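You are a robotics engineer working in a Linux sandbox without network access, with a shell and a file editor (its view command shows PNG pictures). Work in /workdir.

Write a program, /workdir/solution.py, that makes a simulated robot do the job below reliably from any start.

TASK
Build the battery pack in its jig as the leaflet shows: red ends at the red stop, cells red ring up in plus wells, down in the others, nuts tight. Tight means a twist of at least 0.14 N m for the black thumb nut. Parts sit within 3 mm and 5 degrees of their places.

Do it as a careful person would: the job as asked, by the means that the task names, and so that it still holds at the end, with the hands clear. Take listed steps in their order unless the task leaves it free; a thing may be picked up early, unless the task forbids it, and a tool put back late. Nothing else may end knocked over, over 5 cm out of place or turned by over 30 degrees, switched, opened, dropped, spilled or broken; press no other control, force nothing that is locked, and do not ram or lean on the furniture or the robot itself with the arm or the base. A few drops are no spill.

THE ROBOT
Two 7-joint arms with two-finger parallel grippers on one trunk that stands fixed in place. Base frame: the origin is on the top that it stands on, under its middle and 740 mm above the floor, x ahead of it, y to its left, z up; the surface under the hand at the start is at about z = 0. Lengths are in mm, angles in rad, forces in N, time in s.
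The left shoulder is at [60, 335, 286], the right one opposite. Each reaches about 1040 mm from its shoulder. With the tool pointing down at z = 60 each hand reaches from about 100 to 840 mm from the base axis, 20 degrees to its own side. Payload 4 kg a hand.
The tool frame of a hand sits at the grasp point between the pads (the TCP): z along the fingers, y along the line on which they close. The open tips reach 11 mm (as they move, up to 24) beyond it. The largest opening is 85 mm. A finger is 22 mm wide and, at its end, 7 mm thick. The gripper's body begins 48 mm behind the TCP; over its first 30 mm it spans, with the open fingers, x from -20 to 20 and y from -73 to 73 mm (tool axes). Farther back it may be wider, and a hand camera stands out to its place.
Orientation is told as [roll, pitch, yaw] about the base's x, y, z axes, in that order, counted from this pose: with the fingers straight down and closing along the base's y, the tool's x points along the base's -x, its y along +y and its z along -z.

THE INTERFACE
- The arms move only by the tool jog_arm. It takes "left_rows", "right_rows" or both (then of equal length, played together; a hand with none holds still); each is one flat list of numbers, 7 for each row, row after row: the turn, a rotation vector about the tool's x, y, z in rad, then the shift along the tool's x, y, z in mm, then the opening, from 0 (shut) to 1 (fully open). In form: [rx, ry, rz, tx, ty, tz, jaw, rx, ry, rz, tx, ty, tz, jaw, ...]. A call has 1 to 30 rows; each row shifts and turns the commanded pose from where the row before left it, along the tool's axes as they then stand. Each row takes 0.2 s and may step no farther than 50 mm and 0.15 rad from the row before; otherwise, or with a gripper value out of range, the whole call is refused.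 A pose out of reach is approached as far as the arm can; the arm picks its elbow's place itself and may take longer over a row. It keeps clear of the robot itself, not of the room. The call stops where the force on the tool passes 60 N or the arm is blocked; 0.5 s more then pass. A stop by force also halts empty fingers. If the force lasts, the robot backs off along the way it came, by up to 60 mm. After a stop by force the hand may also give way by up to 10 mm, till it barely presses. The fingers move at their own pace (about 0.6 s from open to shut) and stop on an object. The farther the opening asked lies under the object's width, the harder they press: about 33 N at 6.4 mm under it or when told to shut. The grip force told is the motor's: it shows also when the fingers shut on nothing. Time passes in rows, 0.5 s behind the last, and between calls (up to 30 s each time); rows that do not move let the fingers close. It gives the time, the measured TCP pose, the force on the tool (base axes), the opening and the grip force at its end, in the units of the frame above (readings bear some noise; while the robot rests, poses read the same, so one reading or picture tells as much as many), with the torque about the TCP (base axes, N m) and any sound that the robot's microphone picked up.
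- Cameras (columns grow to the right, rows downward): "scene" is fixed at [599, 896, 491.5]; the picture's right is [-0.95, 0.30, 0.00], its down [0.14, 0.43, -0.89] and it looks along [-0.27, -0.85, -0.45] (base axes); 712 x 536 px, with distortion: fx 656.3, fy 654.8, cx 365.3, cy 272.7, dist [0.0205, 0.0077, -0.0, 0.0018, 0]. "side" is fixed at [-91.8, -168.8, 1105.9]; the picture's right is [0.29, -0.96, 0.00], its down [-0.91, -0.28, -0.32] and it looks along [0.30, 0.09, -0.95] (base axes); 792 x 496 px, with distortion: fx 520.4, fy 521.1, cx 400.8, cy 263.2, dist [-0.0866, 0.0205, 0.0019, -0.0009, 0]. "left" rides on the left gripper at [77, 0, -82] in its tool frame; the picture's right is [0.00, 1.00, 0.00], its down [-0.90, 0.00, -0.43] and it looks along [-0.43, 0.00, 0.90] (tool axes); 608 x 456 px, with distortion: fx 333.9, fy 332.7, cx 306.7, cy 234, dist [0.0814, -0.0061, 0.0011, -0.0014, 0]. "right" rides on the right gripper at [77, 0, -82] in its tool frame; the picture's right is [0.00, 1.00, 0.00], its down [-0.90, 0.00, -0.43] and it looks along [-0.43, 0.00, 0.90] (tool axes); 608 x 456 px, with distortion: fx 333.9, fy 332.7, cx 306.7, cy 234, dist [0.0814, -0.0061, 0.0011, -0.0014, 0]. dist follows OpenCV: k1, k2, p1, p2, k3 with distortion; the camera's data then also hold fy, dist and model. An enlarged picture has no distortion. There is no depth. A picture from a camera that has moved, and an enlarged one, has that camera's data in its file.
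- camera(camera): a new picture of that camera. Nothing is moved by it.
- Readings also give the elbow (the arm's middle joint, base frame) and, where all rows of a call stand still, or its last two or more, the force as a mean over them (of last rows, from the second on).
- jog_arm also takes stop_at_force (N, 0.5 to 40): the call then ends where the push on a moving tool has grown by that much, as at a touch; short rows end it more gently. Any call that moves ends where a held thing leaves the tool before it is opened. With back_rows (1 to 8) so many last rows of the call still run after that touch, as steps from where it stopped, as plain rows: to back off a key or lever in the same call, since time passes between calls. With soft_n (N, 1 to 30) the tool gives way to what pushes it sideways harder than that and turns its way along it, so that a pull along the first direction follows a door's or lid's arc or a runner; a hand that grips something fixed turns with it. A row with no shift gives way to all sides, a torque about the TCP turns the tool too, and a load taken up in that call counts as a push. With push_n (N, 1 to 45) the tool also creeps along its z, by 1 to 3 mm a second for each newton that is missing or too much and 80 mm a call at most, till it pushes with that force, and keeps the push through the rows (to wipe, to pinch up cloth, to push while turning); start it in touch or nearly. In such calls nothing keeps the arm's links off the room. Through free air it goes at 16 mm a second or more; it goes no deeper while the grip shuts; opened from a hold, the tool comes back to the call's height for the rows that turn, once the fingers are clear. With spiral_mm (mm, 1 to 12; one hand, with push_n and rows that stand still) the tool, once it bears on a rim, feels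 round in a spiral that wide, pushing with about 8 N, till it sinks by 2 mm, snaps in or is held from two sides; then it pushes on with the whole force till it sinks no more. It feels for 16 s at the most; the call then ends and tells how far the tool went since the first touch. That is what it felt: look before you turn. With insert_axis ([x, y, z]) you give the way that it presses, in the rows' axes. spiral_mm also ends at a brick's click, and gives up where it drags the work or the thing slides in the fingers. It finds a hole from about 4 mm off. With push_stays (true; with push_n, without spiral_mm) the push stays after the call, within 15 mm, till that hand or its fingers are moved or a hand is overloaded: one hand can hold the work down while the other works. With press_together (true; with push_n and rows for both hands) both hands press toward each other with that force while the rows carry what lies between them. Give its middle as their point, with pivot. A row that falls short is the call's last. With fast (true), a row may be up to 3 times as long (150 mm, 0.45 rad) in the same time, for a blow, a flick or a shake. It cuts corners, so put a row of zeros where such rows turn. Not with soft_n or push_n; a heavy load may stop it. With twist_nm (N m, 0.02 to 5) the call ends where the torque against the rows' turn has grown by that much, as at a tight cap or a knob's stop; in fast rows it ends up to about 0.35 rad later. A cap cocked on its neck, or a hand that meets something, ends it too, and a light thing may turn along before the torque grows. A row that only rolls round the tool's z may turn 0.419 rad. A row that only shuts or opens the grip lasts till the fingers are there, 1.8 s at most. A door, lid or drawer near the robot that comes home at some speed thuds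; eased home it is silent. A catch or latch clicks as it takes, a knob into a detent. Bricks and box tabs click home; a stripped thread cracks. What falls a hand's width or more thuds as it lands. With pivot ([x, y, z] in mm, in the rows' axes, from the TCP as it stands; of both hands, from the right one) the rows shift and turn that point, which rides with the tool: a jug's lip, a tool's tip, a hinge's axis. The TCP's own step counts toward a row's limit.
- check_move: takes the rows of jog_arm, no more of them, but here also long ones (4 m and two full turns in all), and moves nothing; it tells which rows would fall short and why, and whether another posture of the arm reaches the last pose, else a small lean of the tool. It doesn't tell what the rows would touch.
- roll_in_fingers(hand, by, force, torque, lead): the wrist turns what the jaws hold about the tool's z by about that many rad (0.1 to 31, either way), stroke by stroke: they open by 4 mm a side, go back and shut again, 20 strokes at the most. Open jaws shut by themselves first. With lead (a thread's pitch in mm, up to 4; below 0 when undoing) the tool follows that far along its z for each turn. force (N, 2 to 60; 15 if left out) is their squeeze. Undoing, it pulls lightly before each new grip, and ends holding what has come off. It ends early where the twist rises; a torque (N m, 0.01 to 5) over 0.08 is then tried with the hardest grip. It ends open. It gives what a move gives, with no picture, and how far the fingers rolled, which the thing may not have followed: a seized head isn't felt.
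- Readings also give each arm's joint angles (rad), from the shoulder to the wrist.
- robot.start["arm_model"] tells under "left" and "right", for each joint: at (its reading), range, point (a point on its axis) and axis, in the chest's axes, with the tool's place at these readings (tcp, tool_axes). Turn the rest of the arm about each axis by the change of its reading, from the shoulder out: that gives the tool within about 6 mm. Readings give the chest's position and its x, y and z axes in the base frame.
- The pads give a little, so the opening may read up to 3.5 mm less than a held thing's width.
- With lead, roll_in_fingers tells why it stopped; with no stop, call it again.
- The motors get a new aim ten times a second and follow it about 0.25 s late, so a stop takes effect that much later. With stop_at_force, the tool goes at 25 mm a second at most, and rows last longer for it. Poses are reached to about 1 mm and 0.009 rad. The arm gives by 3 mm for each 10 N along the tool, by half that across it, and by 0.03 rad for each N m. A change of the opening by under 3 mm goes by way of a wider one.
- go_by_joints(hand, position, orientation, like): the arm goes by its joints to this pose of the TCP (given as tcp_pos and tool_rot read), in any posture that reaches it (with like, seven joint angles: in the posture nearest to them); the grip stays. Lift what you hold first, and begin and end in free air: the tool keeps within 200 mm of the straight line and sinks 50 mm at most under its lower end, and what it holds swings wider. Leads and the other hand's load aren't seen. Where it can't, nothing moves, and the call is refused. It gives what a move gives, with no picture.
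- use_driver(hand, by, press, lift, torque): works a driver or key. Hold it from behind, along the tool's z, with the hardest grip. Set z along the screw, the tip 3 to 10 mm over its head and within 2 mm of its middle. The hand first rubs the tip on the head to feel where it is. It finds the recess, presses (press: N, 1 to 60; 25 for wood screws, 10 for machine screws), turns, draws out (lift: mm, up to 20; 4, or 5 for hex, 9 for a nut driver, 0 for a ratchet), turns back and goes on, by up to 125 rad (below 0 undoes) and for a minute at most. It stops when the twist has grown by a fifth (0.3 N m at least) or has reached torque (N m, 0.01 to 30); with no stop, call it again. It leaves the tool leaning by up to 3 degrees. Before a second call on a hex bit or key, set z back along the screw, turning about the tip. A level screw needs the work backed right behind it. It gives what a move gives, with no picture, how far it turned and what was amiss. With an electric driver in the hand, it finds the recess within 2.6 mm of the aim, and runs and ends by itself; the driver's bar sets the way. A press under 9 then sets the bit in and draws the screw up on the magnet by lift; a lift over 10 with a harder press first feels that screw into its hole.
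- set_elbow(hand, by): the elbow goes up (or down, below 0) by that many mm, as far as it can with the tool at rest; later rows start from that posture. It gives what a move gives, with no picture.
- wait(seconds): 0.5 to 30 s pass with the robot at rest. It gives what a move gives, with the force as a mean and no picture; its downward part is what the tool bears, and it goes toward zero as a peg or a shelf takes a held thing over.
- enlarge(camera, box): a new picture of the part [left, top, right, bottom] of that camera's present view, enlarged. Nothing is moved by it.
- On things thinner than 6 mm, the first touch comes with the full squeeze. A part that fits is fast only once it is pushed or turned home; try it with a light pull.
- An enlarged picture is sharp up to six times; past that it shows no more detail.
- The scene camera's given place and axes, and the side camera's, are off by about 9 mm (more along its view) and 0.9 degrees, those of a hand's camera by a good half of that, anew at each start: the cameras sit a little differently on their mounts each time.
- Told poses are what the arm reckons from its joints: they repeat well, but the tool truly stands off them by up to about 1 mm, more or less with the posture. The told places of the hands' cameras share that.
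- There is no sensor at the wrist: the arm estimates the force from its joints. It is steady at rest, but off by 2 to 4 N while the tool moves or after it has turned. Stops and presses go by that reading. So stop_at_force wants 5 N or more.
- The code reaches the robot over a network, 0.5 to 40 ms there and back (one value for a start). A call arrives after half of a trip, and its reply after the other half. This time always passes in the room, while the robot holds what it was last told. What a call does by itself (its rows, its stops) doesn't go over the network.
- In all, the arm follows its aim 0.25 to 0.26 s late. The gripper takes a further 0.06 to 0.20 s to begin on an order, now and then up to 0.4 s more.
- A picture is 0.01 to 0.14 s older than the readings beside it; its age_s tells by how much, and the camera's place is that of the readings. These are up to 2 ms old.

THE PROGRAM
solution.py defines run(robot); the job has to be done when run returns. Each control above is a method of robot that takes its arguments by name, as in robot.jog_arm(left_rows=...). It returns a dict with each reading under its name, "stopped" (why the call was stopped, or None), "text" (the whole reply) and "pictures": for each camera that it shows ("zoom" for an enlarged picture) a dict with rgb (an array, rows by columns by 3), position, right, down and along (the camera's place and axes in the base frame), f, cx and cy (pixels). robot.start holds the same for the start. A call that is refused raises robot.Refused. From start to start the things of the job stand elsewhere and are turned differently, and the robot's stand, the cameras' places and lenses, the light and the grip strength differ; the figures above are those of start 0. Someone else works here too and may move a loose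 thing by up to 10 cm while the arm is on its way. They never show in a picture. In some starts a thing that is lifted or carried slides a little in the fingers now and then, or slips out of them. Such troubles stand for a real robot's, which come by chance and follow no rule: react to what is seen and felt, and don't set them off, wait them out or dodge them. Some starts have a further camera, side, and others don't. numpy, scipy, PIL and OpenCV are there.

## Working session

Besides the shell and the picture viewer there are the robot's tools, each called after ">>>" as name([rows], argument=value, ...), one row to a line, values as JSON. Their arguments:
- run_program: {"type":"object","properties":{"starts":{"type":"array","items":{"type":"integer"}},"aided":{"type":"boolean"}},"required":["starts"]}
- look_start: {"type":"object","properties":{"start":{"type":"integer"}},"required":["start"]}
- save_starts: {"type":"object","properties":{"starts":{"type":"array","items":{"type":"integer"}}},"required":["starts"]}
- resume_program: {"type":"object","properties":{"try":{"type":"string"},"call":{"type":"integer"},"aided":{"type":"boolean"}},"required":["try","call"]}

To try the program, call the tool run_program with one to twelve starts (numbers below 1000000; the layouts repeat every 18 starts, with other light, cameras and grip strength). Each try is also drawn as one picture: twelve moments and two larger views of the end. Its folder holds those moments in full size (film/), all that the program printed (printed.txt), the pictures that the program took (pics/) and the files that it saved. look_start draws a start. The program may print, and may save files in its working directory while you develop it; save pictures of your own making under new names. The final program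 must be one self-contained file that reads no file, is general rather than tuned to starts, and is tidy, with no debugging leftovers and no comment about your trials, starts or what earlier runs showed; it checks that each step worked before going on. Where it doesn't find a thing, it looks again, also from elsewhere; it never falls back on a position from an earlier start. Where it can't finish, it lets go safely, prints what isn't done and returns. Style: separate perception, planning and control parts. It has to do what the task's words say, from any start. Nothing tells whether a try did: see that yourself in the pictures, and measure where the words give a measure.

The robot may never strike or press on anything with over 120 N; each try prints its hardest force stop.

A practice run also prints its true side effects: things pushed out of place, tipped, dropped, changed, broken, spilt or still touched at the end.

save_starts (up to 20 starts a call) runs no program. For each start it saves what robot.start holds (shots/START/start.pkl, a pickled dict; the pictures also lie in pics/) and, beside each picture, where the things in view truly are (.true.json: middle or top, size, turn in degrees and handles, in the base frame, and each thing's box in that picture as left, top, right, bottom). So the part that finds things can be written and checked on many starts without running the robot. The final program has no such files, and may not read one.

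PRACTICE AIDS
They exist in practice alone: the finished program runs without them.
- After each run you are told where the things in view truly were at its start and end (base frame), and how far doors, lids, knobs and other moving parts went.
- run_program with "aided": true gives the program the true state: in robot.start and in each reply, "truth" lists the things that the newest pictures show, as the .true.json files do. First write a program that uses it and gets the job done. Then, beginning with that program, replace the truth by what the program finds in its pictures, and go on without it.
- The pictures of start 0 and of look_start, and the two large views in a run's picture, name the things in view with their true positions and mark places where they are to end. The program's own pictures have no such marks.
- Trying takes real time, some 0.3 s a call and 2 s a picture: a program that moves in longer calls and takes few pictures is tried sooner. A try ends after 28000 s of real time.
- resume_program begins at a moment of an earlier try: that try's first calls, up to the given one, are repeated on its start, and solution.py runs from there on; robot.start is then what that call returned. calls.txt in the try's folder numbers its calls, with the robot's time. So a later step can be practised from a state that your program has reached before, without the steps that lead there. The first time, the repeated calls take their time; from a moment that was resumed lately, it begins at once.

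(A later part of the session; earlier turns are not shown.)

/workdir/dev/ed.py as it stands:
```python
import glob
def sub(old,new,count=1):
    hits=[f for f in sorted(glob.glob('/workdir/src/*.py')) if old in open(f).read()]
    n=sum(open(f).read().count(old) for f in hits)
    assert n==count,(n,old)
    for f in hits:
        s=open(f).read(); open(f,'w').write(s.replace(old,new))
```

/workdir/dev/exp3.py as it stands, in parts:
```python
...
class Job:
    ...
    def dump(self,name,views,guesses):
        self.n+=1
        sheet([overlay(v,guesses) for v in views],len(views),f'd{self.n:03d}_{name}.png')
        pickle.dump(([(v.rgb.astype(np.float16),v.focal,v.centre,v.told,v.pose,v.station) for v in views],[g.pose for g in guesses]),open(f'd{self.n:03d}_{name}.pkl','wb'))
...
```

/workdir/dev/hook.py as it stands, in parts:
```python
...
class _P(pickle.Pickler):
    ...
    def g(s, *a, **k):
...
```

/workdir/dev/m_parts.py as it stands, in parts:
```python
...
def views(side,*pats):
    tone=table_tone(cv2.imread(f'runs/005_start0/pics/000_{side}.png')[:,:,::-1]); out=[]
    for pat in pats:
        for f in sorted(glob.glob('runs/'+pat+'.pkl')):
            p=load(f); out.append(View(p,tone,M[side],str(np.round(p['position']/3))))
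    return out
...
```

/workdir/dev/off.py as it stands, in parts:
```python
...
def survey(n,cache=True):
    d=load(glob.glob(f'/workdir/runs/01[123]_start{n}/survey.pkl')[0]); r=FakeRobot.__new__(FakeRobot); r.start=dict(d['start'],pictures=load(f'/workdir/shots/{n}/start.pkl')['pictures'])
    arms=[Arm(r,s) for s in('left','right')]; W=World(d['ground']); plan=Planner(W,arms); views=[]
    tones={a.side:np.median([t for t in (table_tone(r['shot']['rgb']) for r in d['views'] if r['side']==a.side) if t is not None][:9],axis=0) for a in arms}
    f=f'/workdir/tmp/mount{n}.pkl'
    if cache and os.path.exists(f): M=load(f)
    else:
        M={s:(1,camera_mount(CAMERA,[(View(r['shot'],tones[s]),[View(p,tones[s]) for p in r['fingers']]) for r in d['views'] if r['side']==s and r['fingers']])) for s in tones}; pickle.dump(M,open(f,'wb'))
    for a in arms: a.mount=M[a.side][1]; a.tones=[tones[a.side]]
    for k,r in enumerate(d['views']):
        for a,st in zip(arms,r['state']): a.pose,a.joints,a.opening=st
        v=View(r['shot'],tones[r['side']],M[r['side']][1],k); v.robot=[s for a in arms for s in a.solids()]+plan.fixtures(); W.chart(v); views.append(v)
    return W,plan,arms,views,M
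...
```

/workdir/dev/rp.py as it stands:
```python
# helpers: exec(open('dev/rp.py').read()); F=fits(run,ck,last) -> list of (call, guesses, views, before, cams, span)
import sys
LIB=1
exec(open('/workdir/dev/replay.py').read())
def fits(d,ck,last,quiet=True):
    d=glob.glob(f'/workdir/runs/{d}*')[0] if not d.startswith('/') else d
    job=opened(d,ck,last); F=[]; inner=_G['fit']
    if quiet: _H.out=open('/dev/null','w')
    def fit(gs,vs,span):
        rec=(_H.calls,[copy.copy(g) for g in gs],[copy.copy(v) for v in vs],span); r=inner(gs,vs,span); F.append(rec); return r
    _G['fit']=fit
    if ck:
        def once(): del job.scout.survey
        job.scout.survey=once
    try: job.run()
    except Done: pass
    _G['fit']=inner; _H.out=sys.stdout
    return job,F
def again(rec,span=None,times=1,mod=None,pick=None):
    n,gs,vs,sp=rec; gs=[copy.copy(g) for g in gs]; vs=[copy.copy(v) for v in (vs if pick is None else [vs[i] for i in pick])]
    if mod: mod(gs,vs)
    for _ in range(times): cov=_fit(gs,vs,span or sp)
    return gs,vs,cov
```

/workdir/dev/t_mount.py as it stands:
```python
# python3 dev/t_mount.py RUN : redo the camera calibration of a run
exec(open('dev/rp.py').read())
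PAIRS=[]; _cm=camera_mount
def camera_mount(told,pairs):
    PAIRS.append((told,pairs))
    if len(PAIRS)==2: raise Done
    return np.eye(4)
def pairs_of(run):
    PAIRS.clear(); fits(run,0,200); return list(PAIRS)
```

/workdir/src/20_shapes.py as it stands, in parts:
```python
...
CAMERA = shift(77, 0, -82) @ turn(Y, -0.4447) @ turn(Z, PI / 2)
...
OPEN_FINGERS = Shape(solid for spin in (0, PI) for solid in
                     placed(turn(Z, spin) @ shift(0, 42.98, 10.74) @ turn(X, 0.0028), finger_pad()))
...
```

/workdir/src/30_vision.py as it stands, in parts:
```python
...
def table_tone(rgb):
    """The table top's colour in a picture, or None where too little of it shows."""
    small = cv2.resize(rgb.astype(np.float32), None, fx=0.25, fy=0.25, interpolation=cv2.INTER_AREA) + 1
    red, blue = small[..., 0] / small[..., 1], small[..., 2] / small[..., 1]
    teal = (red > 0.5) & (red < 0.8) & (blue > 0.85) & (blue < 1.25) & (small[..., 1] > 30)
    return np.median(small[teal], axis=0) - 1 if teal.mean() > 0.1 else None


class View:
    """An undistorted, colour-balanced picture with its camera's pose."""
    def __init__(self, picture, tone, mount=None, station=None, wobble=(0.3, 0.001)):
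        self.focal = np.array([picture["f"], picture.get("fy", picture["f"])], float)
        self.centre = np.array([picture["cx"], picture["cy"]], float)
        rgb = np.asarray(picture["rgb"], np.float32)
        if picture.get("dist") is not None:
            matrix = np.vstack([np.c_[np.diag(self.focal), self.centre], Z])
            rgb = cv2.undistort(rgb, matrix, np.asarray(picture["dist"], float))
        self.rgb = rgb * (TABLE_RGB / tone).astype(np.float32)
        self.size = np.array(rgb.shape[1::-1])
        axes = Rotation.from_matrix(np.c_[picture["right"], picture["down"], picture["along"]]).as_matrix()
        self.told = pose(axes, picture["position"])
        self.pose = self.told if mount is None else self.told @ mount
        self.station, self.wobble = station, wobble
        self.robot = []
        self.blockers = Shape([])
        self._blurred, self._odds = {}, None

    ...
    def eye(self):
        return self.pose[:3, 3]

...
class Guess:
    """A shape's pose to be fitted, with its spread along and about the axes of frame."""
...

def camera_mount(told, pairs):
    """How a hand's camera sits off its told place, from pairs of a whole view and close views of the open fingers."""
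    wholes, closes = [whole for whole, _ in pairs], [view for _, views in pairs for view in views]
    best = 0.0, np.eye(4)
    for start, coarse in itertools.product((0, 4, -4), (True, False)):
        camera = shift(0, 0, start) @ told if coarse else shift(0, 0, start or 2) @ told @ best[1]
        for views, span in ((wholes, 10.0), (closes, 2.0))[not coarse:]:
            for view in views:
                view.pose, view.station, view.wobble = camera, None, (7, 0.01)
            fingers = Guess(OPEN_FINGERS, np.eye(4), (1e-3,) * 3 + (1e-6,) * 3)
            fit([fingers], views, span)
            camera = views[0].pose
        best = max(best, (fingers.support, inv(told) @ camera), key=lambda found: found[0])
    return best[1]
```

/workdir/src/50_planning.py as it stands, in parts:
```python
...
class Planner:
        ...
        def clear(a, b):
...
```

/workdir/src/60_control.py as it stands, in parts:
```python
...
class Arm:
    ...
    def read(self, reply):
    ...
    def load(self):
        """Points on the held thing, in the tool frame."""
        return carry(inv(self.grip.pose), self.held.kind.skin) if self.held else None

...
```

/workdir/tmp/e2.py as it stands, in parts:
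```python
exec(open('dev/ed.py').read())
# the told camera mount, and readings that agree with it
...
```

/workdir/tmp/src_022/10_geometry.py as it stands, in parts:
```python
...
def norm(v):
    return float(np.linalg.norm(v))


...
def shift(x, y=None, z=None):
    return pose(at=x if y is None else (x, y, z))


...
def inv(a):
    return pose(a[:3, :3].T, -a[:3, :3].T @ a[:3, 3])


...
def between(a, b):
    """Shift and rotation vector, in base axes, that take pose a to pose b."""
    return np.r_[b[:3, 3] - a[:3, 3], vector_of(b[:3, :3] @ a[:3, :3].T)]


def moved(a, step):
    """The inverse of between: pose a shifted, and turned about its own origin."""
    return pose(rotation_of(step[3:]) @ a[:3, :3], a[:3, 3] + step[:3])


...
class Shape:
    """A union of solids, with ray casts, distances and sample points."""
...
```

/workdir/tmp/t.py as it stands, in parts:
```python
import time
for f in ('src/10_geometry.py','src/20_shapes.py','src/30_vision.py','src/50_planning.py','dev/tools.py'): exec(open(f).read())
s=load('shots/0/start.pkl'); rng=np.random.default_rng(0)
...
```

View /workdir/tmp/a.png

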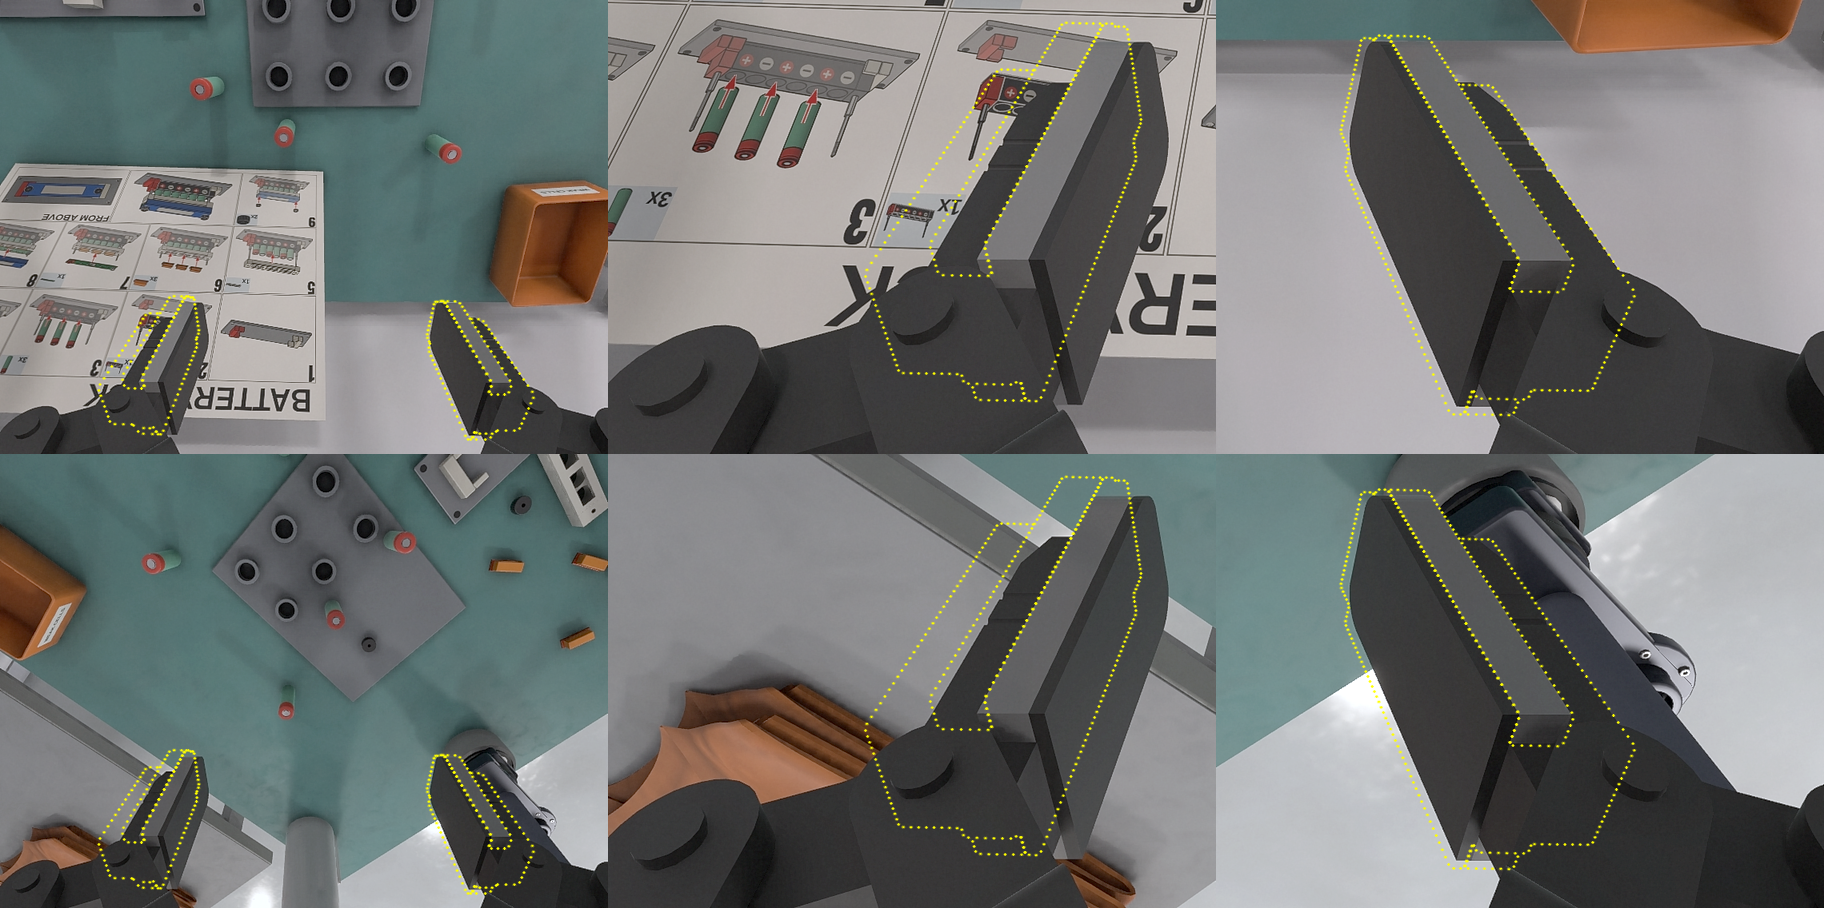

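```bash
cd /workdir; cat > tmp/r6.py <<'E'
exec(open('dev/t_mount.py').read())
os.makedirs('tmp/pairs',exist_ok=True)
def slim(v): v=copy.copy(v); v._blurred={}; v._odds=None; v.robot=[]; v.rgb=v.rgb.astype(np.float16); return v.__dict__|{'blockers':None}
for d in sorted(glob.glob('runs/01[5-8]*')+glob.glob('runs/02[12]*')):
    try: P=pairs_of(d[5:])
    except Exception as e: print(d,repr(e)); continue
    for s,(told,pairs) in zip('lr',P): pickle.dump((told,[(slim(w),[slim(c) for c in cs]) for w,cs in pairs]),open(f'tmp/pairs/{d[5:]}{s}.pkl','wb'))
    print(d,len(P),flush=True)
for n in range(18):
    d=pickle.load(open(glob.glob(f'/workdir/runs/01[123]_start{n}/survey.pkl')[0],'rb'))
    for s in('left','right'):
        tone=np.median([t for t in (table_tone(r['shot']['rgb']) for r in d['views'] if r['side']==s) if t is not None][:9],axis=0)
        pickle.dump((CAMERA,[(slim(View(r['shot'],tone)),[slim(View(p,tone)) for p in r['fingers']]) for r in d['views'] if r['side']==s and r['fingers']]),open(f'tmp/pairs/s{n}{s[0]}.pkl','wb'))
E
python3 tmp/r6.py 2>&1 | tail -20; ls tmp/pairs | wc -l
cat > tmp/e3.py <<'E'
exec(open('dev/ed.py').read())
s=open('src/30_vision.py').read(); i=s.index('def camera_mount')
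s=s[:i]+'''def camera_mount(told, pairs):
    """How a hand's camera sits off its told place, from pairs of a whole view and close views of the open fingers."""
    wholes, closes = [whole for whole, _ in pairs], [view for _, views in pairs for view in views]

    def fitted(camera, views, span):
        for view in views:
            view.pose, view.station, view.wobble = camera, None, (7, 0.01)
        fingers = Guess(OPEN_FINGERS, np.eye(4), (1e-3,) * 3 + (1e-6,) * 3)
        fit([fingers], views, span)
        return fingers.support, views[0].pose

    best = 0.0, told
    for start in sorted(itertools.product((0, 5, -5), (0, 5, -5), range(-24, 25, 4)), key=lambda s: norm(s / SWAY)):
        support, camera = fitted(told @ shift(*start), wholes, 8.0)
        if support > best[0] - 0.05:
            best = max(best, fitted(fitted(camera, closes, 2.0)[1], closes, 1.0), key=lambda found: found[0])
        if best[0] > 0.78:
            break
    return inv(told) @ best[1]
'''
open('src/30_vision.py','w').write(s)
sub('''    best = 0.0, told
    for start in sorted(itertools.product((0, 5, -5), (0, 5, -5), range(-24, 25, 4)), key=lambda s: norm(s / SWAY)):
''','''    best, starts = (0.0, told), itertools.product((0, 5, -5), (0, 5, -5), range(-24, 25, 4))
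    for start in sorted(starts, key=lambda offset: norm(np.divide(offset, (3, 3, 8)))):
''')
E
python3 tmp/e3.py
cat > tmp/r7.py <<'E'
import glob,pickle,sys,time
for f in sorted(glob.glob('/workdir/src/*.py')): exec(compile(open(f).read(),f,'exec'))
np.set_printoptions(suppress=True,linewidth=200)
def fat(d): v=View.__new__(View); v.__dict__.update(d); v.rgb=v.rgb.astype(np.float32); v.blockers=Shape([]); v._blurred={}; return v
S=[]; _f=fit
def fit(g,v,s): r=_f(g,v,s); S.append((s,g[0].support)); return r
def go(told,pairs):
    S.clear(); t=time.time(); m=camera_mount(told,pairs); return told@m,max(q for s,q in S if s==1.0),sum(s==8.0 for s,_ in S),time.time()-t
st=lambda a,b: np.round(between(np.eye(4),inv(a)@b)*[1,1,1,1e3,1e3,1e3],1)
rng=np.random.default_rng(int(sys.argv[1]))
for f in sorted(glob.glob('tmp/pairs/*'))[int(sys.argv[1])::2]:
    told,pairs=pickle.load(open(f,'rb')); pairs=[(fat(w),[fat(c) for c in cs]) for w,cs in pairs]
    cam,sup,n,t=go(told,pairs); o=f'{f[10:-4]:14s} {len(pairs)} {st(told,cam)} sup {sup:.2f} n{n} {t:.0f}s'
    for k in range(int(sys.argv[2])):
        e=rng.normal(size=6)*[3,3,6,.0065,.0065,.0065]*1.8; c2,s2,n,t=go(cam@inv(moved(np.eye(4),e)),pairs); d=st(cam,c2)
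        o+=f' | n{n} {np.abs(d[:3]).max():.1f}/{np.abs(d[3:]).max():.1f}'+(f' BAD {e.round(3)} {s2:.2f}' if np.abs(d[:3]).max()>.6 or np.abs(d[3:]).max()>3 else '')
    print(o,flush=True)
E
export OMP_NUM_THREADS=1; (timeout 450 python3 tmp/r7.py 0 1 > tmp/y1.txt 2>&1 & timeout 450 python3 tmp/r7.py 1 1 > tmp/y2.txt 2>&1; wait); cat tmp/y1.txt tmp/y2.txt | cut -c1-170
```

```text
runs/015_start0 2
runs/015_start2 2
runs/016_start19 2
runs/016_start24 2
runs/017_start27 2
runs/017_start34 2
runs/018_start21 2
runs/018_start22 2
runs/021_start23 2
runs/021_start25 2
runs/022_start26 2
runs/022_start28 2
runs/022_start29 2
runs/022_start30 0
62
015_start0l    3 [-3.8 -3.9 -4.9  4.   7.3 -0.9] sup 0.83 n1 1s | n1 0.0/0.1
015_start2l    3 [4.  2.8 0.6 1.4 1.  3.8] sup 0.81 n1 1s | n12 0.0/0.0
016_start19l   3 [-3.1 -1.7 -2.8 -0.1  1.9  8.1] sup 0.91 n1 1s | n36 0.0/0.0
016_start24l   3 [ 4.  -5.6 -3.  -0.1  7.   7.2] sup 0.92 n1 1s | n1 0.0/0.0
017_start27l   3 [  3.4   1.3  -0.1   2.3 -11.2   1.1] sup 0.85 n1 1s | n2 0.0/0.0
017_start34l   3 [-0.7 -2.8  2.5 -7.4  6.1  1.6] sup 0.91 n1 1s | n1 0.0/0.0
018_start21l   3 [ 1.6  1.5 -7.  -7.3 -7.9 -8. ] sup 0.84 n1 1s | n3 0.0/0.0
018_start22l   3 [ 1.2 -1.  -9.2 -8.8 -4.   4.9] sup 0.87 n2 2s | n10 0.0/0.0
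021_start23l   3 [ -0.4  -0.3   1.6 -10.8  -1.    4.5] sup 0.81 n1 1s | n38 0.0/0.0
021_start25l   3 [ 5.4 -1.8  3.8 -0.9  2.9  9. ] sup 0.79 n1 1s | n5 1.5/0.5 BAD [-6.957  2.134  4.643  0.008 -0.014 -0.008] 0.92
022_start26l   3 [ -3.3  -2.7  -8.9 -13.1   4.8  -3. ] sup 0.82 n1 1s | n29 0.0/0.0
022_start28l   3 [ 1.2  3.7 -0.5  0.7  1.7 -5. ] sup 0.82 n1 1s | n38 0.0/0.0
022_start29l   3 [ -4.2  -4.9 -14.3 -10.5  -7.3   1.2] sup 0.81 n6 7s | n7 0.0/0.0
s0l            3 [-3.8 -3.9 -4.8  3.9  7.4 -0.9] sup 0.83 n1 1s | n2 0.0/0.0
s10l           3 [ 3.4  1.1  0.2 -2.2  7.9  1.2] sup 0.79 n1 1s | n11 0.0/0.0
s11l           3 [-0.5 -1.6  6.4  2.5  3.8  4.9] sup 0.91 n1 1s | n1 2.5/0.5 BAD [-1.552  8.502 -4.674 -0.009  0.003  0.012] 0.80
s12l           3 [ 1.4 -5.2 -0.8  2.7  6.1 -6.6] sup 0.82 n1 1s | n1 0.8/0.4 BAD [  0.869  -3.162 -14.485  -0.016   0.006   0.012] 0.93
s13l           3 [ -0.7   1.1 -13.1  -5.5  -5.    4.7] sup 0.82 n2 2s | n3 0.0/0.0
s14l           3 [ 0.1 -0.2 -2.2 -4.  -5.8  6.7] sup 0.84 n1 1s | n18 0.0/0.0
s15l           3 [ 3.2 -1.2  6.6 -4.7  7.2 -1.6] sup 0.88 n1 1s | n7 0.0/0.1
s16l           3 [ 0.1 -4.2  8.7 -9.8 -0.6 -0.7] sup 0.92 n3 3s | n1 0.0/0.0
s17l           3 [  1.1   3.5 -11.2  -3.1   4.1   4.4] sup 0.79 n2 2s | n11 0.0/0.0
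s1l            3 [-4.   4.   1.1  3.9 18.3  1.4] sup 0.80 n1 1s | n1 0.0/0.0
s2l            3 [4.  2.8 0.8 1.2 1.2 3.7] sup 0.80 n1 1s | n47 0.0/0.0
s3l            3 [-3.3  0.8  1.9 -4.2  1.7 -3.8] sup 0.83 n1 1s | n6 0.0/0.0
s4l            3 [ 0.1  0.4  0.2 -2.2 -3.2  6.2] sup 0.83 n1 1s | n2 0.0/0.0
s5l            3 [-2.6 -6.9 -0.6 -6.7 -0.8 -5.8] sup 0.87 n1 1s | n2 0.0/0.0
s6l            3 [ 3.7  5.7 -2.1 -7.2  1.7 -2.3] sup 0.83 n2 2s | n7 0.0/0.0
s7l            3 [-0.4  1.4 -0.6 -2.8 -6.3  5.8] sup 0.82 n1 1s | n25 0.0/0.0
s8l            3 [-1.8 -1.2 -6.4 -1.4 -2.4  0.2] sup 0.82 n1 1s | n4 0.0/0.0
s9l            3 [-7.  -2.9 -2.3  4.8  3.6 -2.5] sup 0.84 n9 6s | n3 0.0/0.0
015_start0r    3 [-1.9  2.2 -2.5  4.3 -8.3  3.5] sup 0.86 n1 1s | n1 0.0/0.0
015_start2r    3 [-0.9  2.7 -3.7 -1.1  7.1  3.7] sup 0.87 n1 1s | n1 0.0/0.0
016_start19r   3 [ -3.   -2.7   4.2 -13.    5.4   5.9] sup 0.83 n1 1s | n1 1.0/0.4 BAD [-3.977 -0.88  -5.207  0.007  0.    -0.003] 0.91
016_start24r   3 [-1.9  1.7  5.8  0.6 -9.6  7.6] sup 0.93 n1 1s | n1 0.0/0.0
017_start27r   3 [-2.5  0.4  1.3  3.8  2.3  1.8] sup 0.85 n1 1s | n117 9.2/32.7 BAD [-14.64  -10.201  -1.888  -0.005   0.002   0.003] 0.48
017_start34r   3 [-0.9 -0.1 -9.6  5.4 11.2  1.3] sup 0.82 n1 1s | n117 2.1/0.5 BAD [11.436 -6.005 -4.078  0.024  0.008  0.008] 0.68
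018_start21r   3 [ -1.   -1.4 -10.1  -6.3   4.1   6.7] sup 0.82 n2 2s | n9 0.0/0.0
018_start22r   3 [ 0.1  3.8  4.1 -2.7  8.5 -0.3] sup 0.83 n1 1s | n1 0.0/0.0
021_start23r   3 [-0.7 -3.1  0.9 -8.6  1.5  1. ] sup 0.86 n1 1s | n1 0.0/0.0
021_start25r   3 [-2.   0.5 -4.8 -0.8  3.8  5.4] sup 0.87 n1 1s | n5 0.0/0.0
022_start26r   3 [-0.   1.4  7.  -5.2 -3.9  0.9] sup 0.86 n1 2s | n4 0.0/0.0
022_start28r   3 [ 4.3 -0.3  9.6 -0.1  3.   6.9] sup 0.89 n3 3s | n4 0.0/0.0
022_start29r   3 [ -0.2  -0.9  -6.  -12.6   8.5   4.4] sup 0.85 n1 1s | n1 0.0/0.0
s0r            3 [-1.9  2.2 -2.5  4.3 -8.3  3.4] sup 0.85 n1 1s | n3 0.0/0.0
s10r           3 [ 2.7 -6.3 -1.3  2.  11.2 -0.7] sup 0.89 n1 1s | n1 0.0/0.0
s11r           3 [-0.2  1.2 -3.1 -6.2 -1.2 -1.5] sup 0.81 n1 1s | n1 0.0/0.0
s12r           3 [ -7.3   3.7  -2.8 -10.6  -0.3  -5.6] sup 0.84 n8 8s | n6 0.0/0.0
s13r           3 [-5.1 -2.2 -3.3 -7.3  7.1 -3.2] sup 0.90 n1 1s | n1 2.2/0.9 BAD [-0.678  3.613 13.164  0.004 -0.01  -0.018] 0.80
s14r           3 [-1.5  0.5  6.7 -9.7  0.   2.6] sup 0.93 n1 1s | n10 0.0/0.0
s15r           3 [  0.9  -3.7  -7.8   0.5   3.3 -10.9] sup 0.87 n1 1s | n1 0.6/0.4
s16r           3 [ -5.2  -4.7  -4.7  -5.4   4.4 -11.7] sup 0.83 n1 1s | n117 45.6/85.1 BAD [  8.229  -8.233 -26.635   0.007   0.03   -0.012] 0.43
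s17r           3 [-0.4  0.2 -5.8 -3.7  2.5 -2.2] sup 0.88 n2 2s | n12 0.0/0.0
s1r            3 [-3.   2.1 -0.3 -7.2 -6.9 -7.2] sup 0.85 n1 1s | n1 0.0/0.0
s2r            3 [-0.9  2.7 -3.9 -1.3  7.   3.8] sup 0.87 n1 1s | n1 0.0/0.0
s3r            3 [-1.6 -0.5  7.3 -0.1  4.8  2.9] sup 0.94 n1 1s | n1 0.0/0.0
s4r            3 [-1.2 -0.5 -0.9  4.3  8.7  3.4] sup 0.88 n1 1s | n1 4.9/0.4 BAD [  4.5    -3.188 -11.406  -0.011  -0.005   0.019] 0.78
s5r            3 [ 0.9 -2.6 -2.4  1.8 -1.2  1.2] sup 0.88 n1 1s | n28 0.0/0.0
s6r            3 [ 0.7  1.5  6.3 -2.  -0.8 -1.7] sup 0.86 n1 1s | n1 0.0/0.0
s7r            3 [ 2.9  0.7  2.4 -1.2  2.6 -1.9] sup 0.84 n1 1s | n1 0.0/0.0
s8r            3 [-3.1 -0.3  6.6 -9.7  0.2  0.3] sup 0.87 n1 1s | n26 0.0/0.0
s9r            3 [ 0.8 -0.2 -1.  -3.8 -2.6  2.9] sup 0.91 n1 1s | n2 0.0/0.0
```

```bash
cd /workdir && rm -f dev/resume && ls dev && wc -l src/* && cat src/30_vision.py
```

```text
all_detect.sh
all_dry.sh
base.py
brief.sh
build.sh
calib0.py
calls.py
dry.py
dshow.py
ed.py
exp1.py
exp2.py
exp3.py
exp4.py
exp5.py
exp6.py
hook.py
kin.py
m_fing.py
m_jig.py
m_parts.py
mont.py
odd.py
off.py
ov.py
replay.py
rp.py
stats.py
summ.py
t_detect.py
t_mount.py
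tools.py
v_crop.py
v_ortho.py
v_survey.py
   289 src/10_geometry.py
   246 src/20_shapes.py
   270 src/30_vision.py
   167 src/40_world.py
   351 src/45_detection.py
   570 src/50_planning.py
   167 src/60_control.py
   223 src/65_skills.py
   284 src/68_handler.py
   152 src/70_job.py
  2719 total
# =============================================================================
# Perception: pictures, colours, and fitting shapes to them
# =============================================================================

TABLE_RGB = np.array([50.0, 77.0, 76.0])

# Per colour, in a picture balanced on the table top: log(R/G), log(B/G) and
# log brightness as (mean, spread), and the correlation of the first two.
PALETTE = [
    (TABLE, (-0.38, 0.07), (-0.01, 0.04), (4.35, 0.30), 0.0),
    (GREY, (-0.02, 0.06), (0.04, 0.035), (4.45, 0.25), 0.0),
    (DARK, (0.0, 0.10), (0.02, 0.07), (3.55, 0.38), 0.0),
    (WHITE, (0.03, 0.05), (-0.05, 0.035), (4.95, 0.35), 0.0),
    (RED, (0.95, 0.22), (-0.10, 0.09), (4.75, 0.40), -0.5),
    (ORANGE, (0.55, 0.10), (-0.65, 0.20), (4.80, 0.45), -0.5),
    (COPPER, (0.85, 0.14), (-0.65, 0.22), (4.30, 0.45), -0.3),
    (BLUE, (-0.45, 0.17), (0.48, 0.10), (4.60, 0.45), -0.4),
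    (MINT, (-0.42, 0.10), (-0.15, 0.04), (4.65, 0.35), 0.2),
    (GREEN, (-0.70, 0.15), (-0.37, 0.08), (4.30, 0.30), 0.8),
]


# How far a pixel of one colour (inner key) may pass for a surface of another, given shade and gloss.
PASSES_FOR = {GREY: {DARK: 0.4, WHITE: 0.5}, DARK: {GREY: 0.3}, WHITE: {GREY: 0.4}, RED: {COPPER: 0.6, ORANGE: 0.2},
              ORANGE: {COPPER: 0.9, RED: 0.2}, COPPER: {ORANGE: 0.9, RED: 0.8}, MINT: {GREEN: 0.3}, GREEN: {MINT: 0.3},
              OTHER: dict.fromkeys(range(GREY, OTHER + 1), 0.5) | {TABLE: 0.3}}
LIKENESS = np.array([[PASSES_FOR.get(surface, {}).get(pixel, float(pixel == surface))
                      for surface in range(OTHER + 1)] for pixel in range(OTHER + 1)], np.float32)


def colour_odds(rgb):
    """Probability of each colour (last axis) for balanced RGB values."""
    logs = np.log(np.maximum(rgb, 0) + np.float32(6))
    features = logs[..., 0] - logs[..., 1], logs[..., 2] - logs[..., 1], logs.max(-1)
    odds = np.full(rgb.shape[:-1] + (OTHER + 1,), 0.3, np.float32)
    for colour, *bells, link in PALETTE:
        a, b, v = [(f - np.float32(mean)) / np.float32(spread) for f, (mean, spread) in zip(features, bells)]
        if colour == DARK:
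            v = np.maximum(v, 0)
        squares = (a * a + b * b - 2 * link * a * b) / (1 - link * link) + v * v
        volume = math.prod(spread for _, spread in bells) * math.sqrt(1 - link * link)
        odds[..., colour] = (1 + squares / 10) ** -6.5 / volume
    return odds / odds.sum(-1, keepdims=True)


def table_tone(rgb):
    """The table top's colour in a picture, or None where too little of it shows."""
    small = cv2.resize(rgb.astype(np.float32), None, fx=0.25, fy=0.25, interpolation=cv2.INTER_AREA) + 1
    red, blue = small[..., 0] / small[..., 1], small[..., 2] / small[..., 1]
    teal = (red > 0.5) & (red < 0.8) & (blue > 0.85) & (blue < 1.25) & (small[..., 1] > 30)
    return np.median(small[teal], axis=0) - 1 if teal.mean() > 0.1 else None


class View:
    """An undistorted, colour-balanced picture with its camera's pose."""

    def __init__(self, picture, tone, mount=None, station=None, wobble=(0.3, 0.001)):
        self.focal = np.array([picture["f"], picture.get("fy", picture["f"])], float)
        self.centre = np.array([picture["cx"], picture["cy"]], float)
        rgb = np.asarray(picture["rgb"], np.float32)
        if picture.get("dist") is not None:
            matrix = np.vstack([np.c_[np.diag(self.focal), self.centre], Z])
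            rgb = cv2.undistort(rgb, matrix, np.asarray(picture["dist"], float))
        self.rgb = rgb * (TABLE_RGB / tone).astype(np.float32)
        self.size = np.array(rgb.shape[1::-1])
        axes = Rotation.from_matrix(np.c_[picture["right"], picture["down"], picture["along"]]).as_matrix()
        self.told = pose(axes, picture["position"])
        self.pose = self.told if mount is None else self.told @ mount
        self.station, self.wobble = station, wobble
        self.robot = []
        self.blockers = Shape([])
        self._blurred, self._odds = {}, None

    @property
    def eye(self):
        return self.pose[:3, 3]

    @property
    def odds(self):
        if self._odds is None:
            self._odds = colour_odds(self.blurred(1.0))
        return self._odds

    def blurred(self, sigma):
        if sigma not in self._blurred:
            self._blurred[sigma] = cv2.GaussianBlur(self.rgb, (0, 0), sigma)
        return self._blurred[sigma]

    def project(self, points):
        local = carry(inv(self.pose), points)
        return local[..., :2] / np.maximum(local[..., 2:], 1.0) * self.focal + self.centre

    def rays(self, pixels):
        flat = (np.asarray(pixels, float) - self.centre) / self.focal
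        return unit(np.concatenate([flat, np.ones_like(flat[..., :1])], -1)) @ self.pose[:3, :3].T

    def at_height(self, pixels, z):
        rays = self.rays(pixels)
        return self.eye + rays * ((z - self.eye[2]) / np.minimum(rays[..., 2:], -0.02))

    def scale(self, point):
        """Pixels for each mm at a point."""
        return self.focal[0] / max((point - self.eye) @ self.pose[:3, 2], 20.0)

    def holds(self, pixels, rim=1.0):
        return ((pixels >= rim) & (pixels <= self.size - 1 - rim)).all(-1)

    def cast(self, shape, where, pixels):
        return shape.cast(carry(inv(where), self.eye), self.rays(pixels) @ where[:3, :3])

    def silhouette(self, bodies):
        """The pixels covered by convex bodies, each given by its corners."""
        mask = np.zeros(self.size[::-1], np.uint8)
        back = inv(self.pose)
        for corners in bodies:
            local = carry(back, corners)
            front, behind = local[local[:, 2] > 15], local[local[:, 2] <= 15]
            if len(front):
                share = (front[:, None, 2:] - 15) / (front[:, None, 2:] - behind[:, 2:])
                local = np.vstack([front, (front[:, None] + share * (behind - front[:, None])).reshape(-1, 3)])
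                pixels = local[:, :2] / local[:, 2:] * self.focal + self.centre
                cv2.fillConvexPoly(mask, cv2.convexHull(np.round(pixels).astype(np.int32)), 1)
        return mask > 0


@dataclass
class Guess:
    """A shape's pose to be fitted, with its spread along and about the axes of frame."""
    shape: Shape
    pose: np.ndarray
    spread: tuple
    frame: np.ndarray = field(default_factory=lambda: np.eye(4))
    support: float = 0.0
    count: int = 0
    doubt: np.ndarray = None


def visible_edges(view, guess, others):
    """Edge points of a guess that show as a change of colour: points, normals, colours on both sides."""
    shape, where = guess.shape, guess.pose
    scale = view.scale(where[:3, 3])
    points, tangents = shape.edges(carry(inv(where), view.eye), max(0.8, 6 / scale))
    world = carry(where, points)
    pixels = view.project(world)
    keep = view.holds(pixels, 4)
    points, tangents, world, pixels = points[keep], tangents[keep], world[keep], pixels[keep]
    normals = unit(view.project(world + tangents @ where[:3, :3].T * 0.1) - pixels)[:, ::-1] * [1, -1]
    ranges = np.linalg.norm(world - view.eye, axis=1)
    palette = np.r_[shape.colours, -1]
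    sides = [view.cast(shape, where, pixels + normals * step) for step in (-0.3, 0.3, -2.0, 2.0)]
    colours = [palette[index] for _, index in sides]
    nearest = np.minimum(sides[0][0], sides[1][0])
    slant = np.linalg.norm(np.cross(view.rays(pixels) @ where[:3, :3], tangents), axis=1).clip(0.3)
    keep = (np.abs(nearest - ranges) * slant < 0.3 + 3 / scale + 3 / math.sqrt(scale)) & (colours[0] != colours[1])
    keep &= (colours[0] == colours[2]) & (colours[1] == colours[3])
    keep &= view.blockers.cast(view.eye, view.rays(pixels), 0.8)[0] > ranges - 1
    for other in others:
        keep &= view.cast(other.shape, other.pose, pixels)[0] > ranges - 1
    return points[keep], normals[keep], colours[0][keep], colours[1][keep]


def find_edges(view, pixels, normals, before, after, span):
    """Searches along each normal for the edge between two colours (-1: any but the other one)."""
    step = max(0.5, span / 14)
    pad = math.ceil(2.0 / step) if step < 1.5 else 2
    count = math.ceil(span / step) + pad + 1
    offsets = np.arange(-count, count + 1) * step
    line = pixels[:, None] + offsets[:, None] * normals[:, None]
    image = view.blurred(0.7 if step < 1.5 else 1.5)
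    profile = 0
    for aside in (-1.5, 0, 1.5):
        spots = (line + aside * (normals[:, None, ::-1] * [1, -1])).astype(np.float32)
        profile = profile + cv2.remap(image, spots, None, cv2.INTER_CUBIC, borderMode=cv2.BORDER_REPLICATE) / 3
    slope = np.linalg.norm(profile[:, 2:] - profile[:, :-2], axis=2) / min(2 * step, 2.0)
    slope = np.pad(slope, ((0, 0), (1, 1)))
    odds = colour_odds(profile)
    odds[..., ORANGE] = odds[..., COPPER] = odds[..., ORANGE] + odds[..., COPPER]
    odds[..., DARK] += 0.3 * odds[..., GREY]
    odds[..., GREY] += 0.3 * (odds[..., DARK] + odds[..., WHITE])
    odds[..., OTHER] = 0.5
    rows = np.arange(len(pixels))

    def fits(colour, opposite):
        own = odds[rows, :, np.where(colour < 0, opposite, colour)]
        return np.clip(np.where(colour[:, None] < 0, 1 - own, own), 0, 1) + 0.08

    inner = slice(pad, -pad)
    peak = (slope >= np.roll(slope, 1, 1)) & (slope >= np.roll(slope, -1, 1)) & (slope > 1.3)
    agree = fits(before, after)[:, :-2 * pad] * fits(after, before)[:, 2 * pad:]
    score = (peak * np.sqrt(slope))[:, inner] * agree * np.exp(-0.7 * (offsets[inner] / span) ** 2)
    best = score.argmax(1) + pad
    left, top, right = (slope[rows, best + k] for k in (-1, 0, 1))
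    found = offsets[best] + step * 0.5 * (left - right) / np.minimum(left - 2 * top + right, -1e-6)
    trust = np.minimum(1, top / 4) * np.minimum(1, 4 * agree[rows, best - pad]) * (score.max(1) > 0)
    return pixels + found[:, None] * normals, trust


def fit(guesses, views, span):
    """Moves the guesses, and within their wobble the cameras, until the shapes' edges lie on the
    pictures' edges. Span is how far off, in mm, the edges may lie to begin with."""
    stations = list(dict.fromkeys(view.station for view in views))
    anchors = [next(v for v in views if v.station == s) for s in stations]
    movers = guesses + anchors
    priors = [m.pose.copy() for m in movers]
    weights = [np.kron(np.eye(2), g.frame[:3, :3].T) / np.array(g.spread)[:, None] for g in guesses]
    weights += [np.diag(1 / np.repeat(view.wobble, 3)) for view in anchors]
    size = 6 * len(movers)
    spans = [span / 2.2 ** k for k in range(6) if span / 2.2 ** k > 0.35] + [0.3, 0.3]
    for span in spans:
        matches = []
        for (g, guess), view in itertools.product(enumerate(guesses), views):
            points, normals, before, after = visible_edges(view, guess, [o for o in guesses if o is not guess])
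            if len(points) >= 6:
                scale = view.scale(guess.pose[:3, 3])
                reach = max(2.0, span * scale)
                edges, trust = find_edges(view, view.project(carry(guess.pose, points)), normals, before, after, reach)
                noise = math.hypot(0.3, 0.06 * scale, 0.1 * reach) * math.sqrt(max(1, len(points) / 40))
                matches.append((g, view, points, normals, edges, trust, reach, noise))
        for softness in (1.0, 0.5, 0.3, 0.25):
            normal, pull = np.zeros((size, size)), np.zeros(size)
            tally = np.zeros((len(guesses), 2))
            for m, (mover, prior, weight) in enumerate(zip(movers, priors, weights)):
                block = slice(6 * m, 6 * m + 6)
                normal[block, block] = weight.T @ weight
                pull[block] = normal[block, block] @ between(mover.pose, prior)
            for g, view, points, normals, edges, trust, reach, noise in matches:
                world = carry(guesses[g].pose, points)
                local = carry(inv(view.pose), world)
                miss = ((edges - view.project(world)) * normals).sum(1)
                slant = normals * view.focal / local[:, 2:]
                slant = np.c_[slant, -(slant * local[:, :2]).sum(1) / local[:, 2]] @ view.pose[:3, :3].T
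                rows = np.c_[slant, np.cross(world - guesses[g].pose[:3, 3], slant),
                             -slant, -np.cross(world - view.eye, slant)]
                share = trust / (1 + (miss / (softness * reach)) ** 2) ** 2 / noise ** 2
                index = np.r_[6 * g + np.arange(6), 6 * (len(guesses) + stations.index(view.station)) + np.arange(6)]
                normal[np.ix_(index, index)] += rows.T @ (rows * share[:, None])
                pull[index] += rows.T @ (share * miss)
                tally[g] += ((np.abs(miss) < 0.6 * reach) & (trust > 0.15)).sum(), len(miss)
            steps = np.linalg.solve(normal, pull).reshape(-1, 6)
            for guess, step in zip(guesses, steps):
                guess.pose = moved(guess.pose, step)
            for view in views:
                view.pose = moved(view.pose, steps[len(guesses) + stations.index(view.station)])
    doubt = np.linalg.inv(normal)
    for g, guess in enumerate(guesses):
        guess.count = int(tally[g, 0])
        guess.support = tally[g, 0] / max(tally[g, 1], 16)
        guess.doubt = np.sqrt(np.diag(doubt)[6 * g:6 * g + 6])
    return doubt


def camera_mount(told, pairs):
    """How a hand's camera sits off its told place, from pairs of a whole view and close views of the open fingers."""
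    wholes, closes = [whole for whole, _ in pairs], [view for _, views in pairs for view in views]

    def fitted(camera, views, span):
        for view in views:
            view.pose, view.station, view.wobble = camera, None, (7, 0.01)
        fingers = Guess(OPEN_FINGERS, np.eye(4), (1e-3,) * 3 + (1e-6,) * 3)
        fit([fingers], views, span)
        return fingers.support, views[0].pose

    best, starts = (0.0, told), itertools.product((0, 5, -5), (0, 5, -5), range(-24, 25, 4))
    for start in sorted(starts, key=lambda offset: norm(np.divide(offset, (3, 3, 8)))):
        support, camera = fitted(told @ shift(*start), wholes, 8.0)
        if support > best[0] - 0.05:
            best = max(best, fitted(fitted(camera, closes, 2.0)[1], closes, 1.0), key=lambda found: found[0])
        if best[0] > 0.78:
            break
    return inv(told) @ best[1]
```

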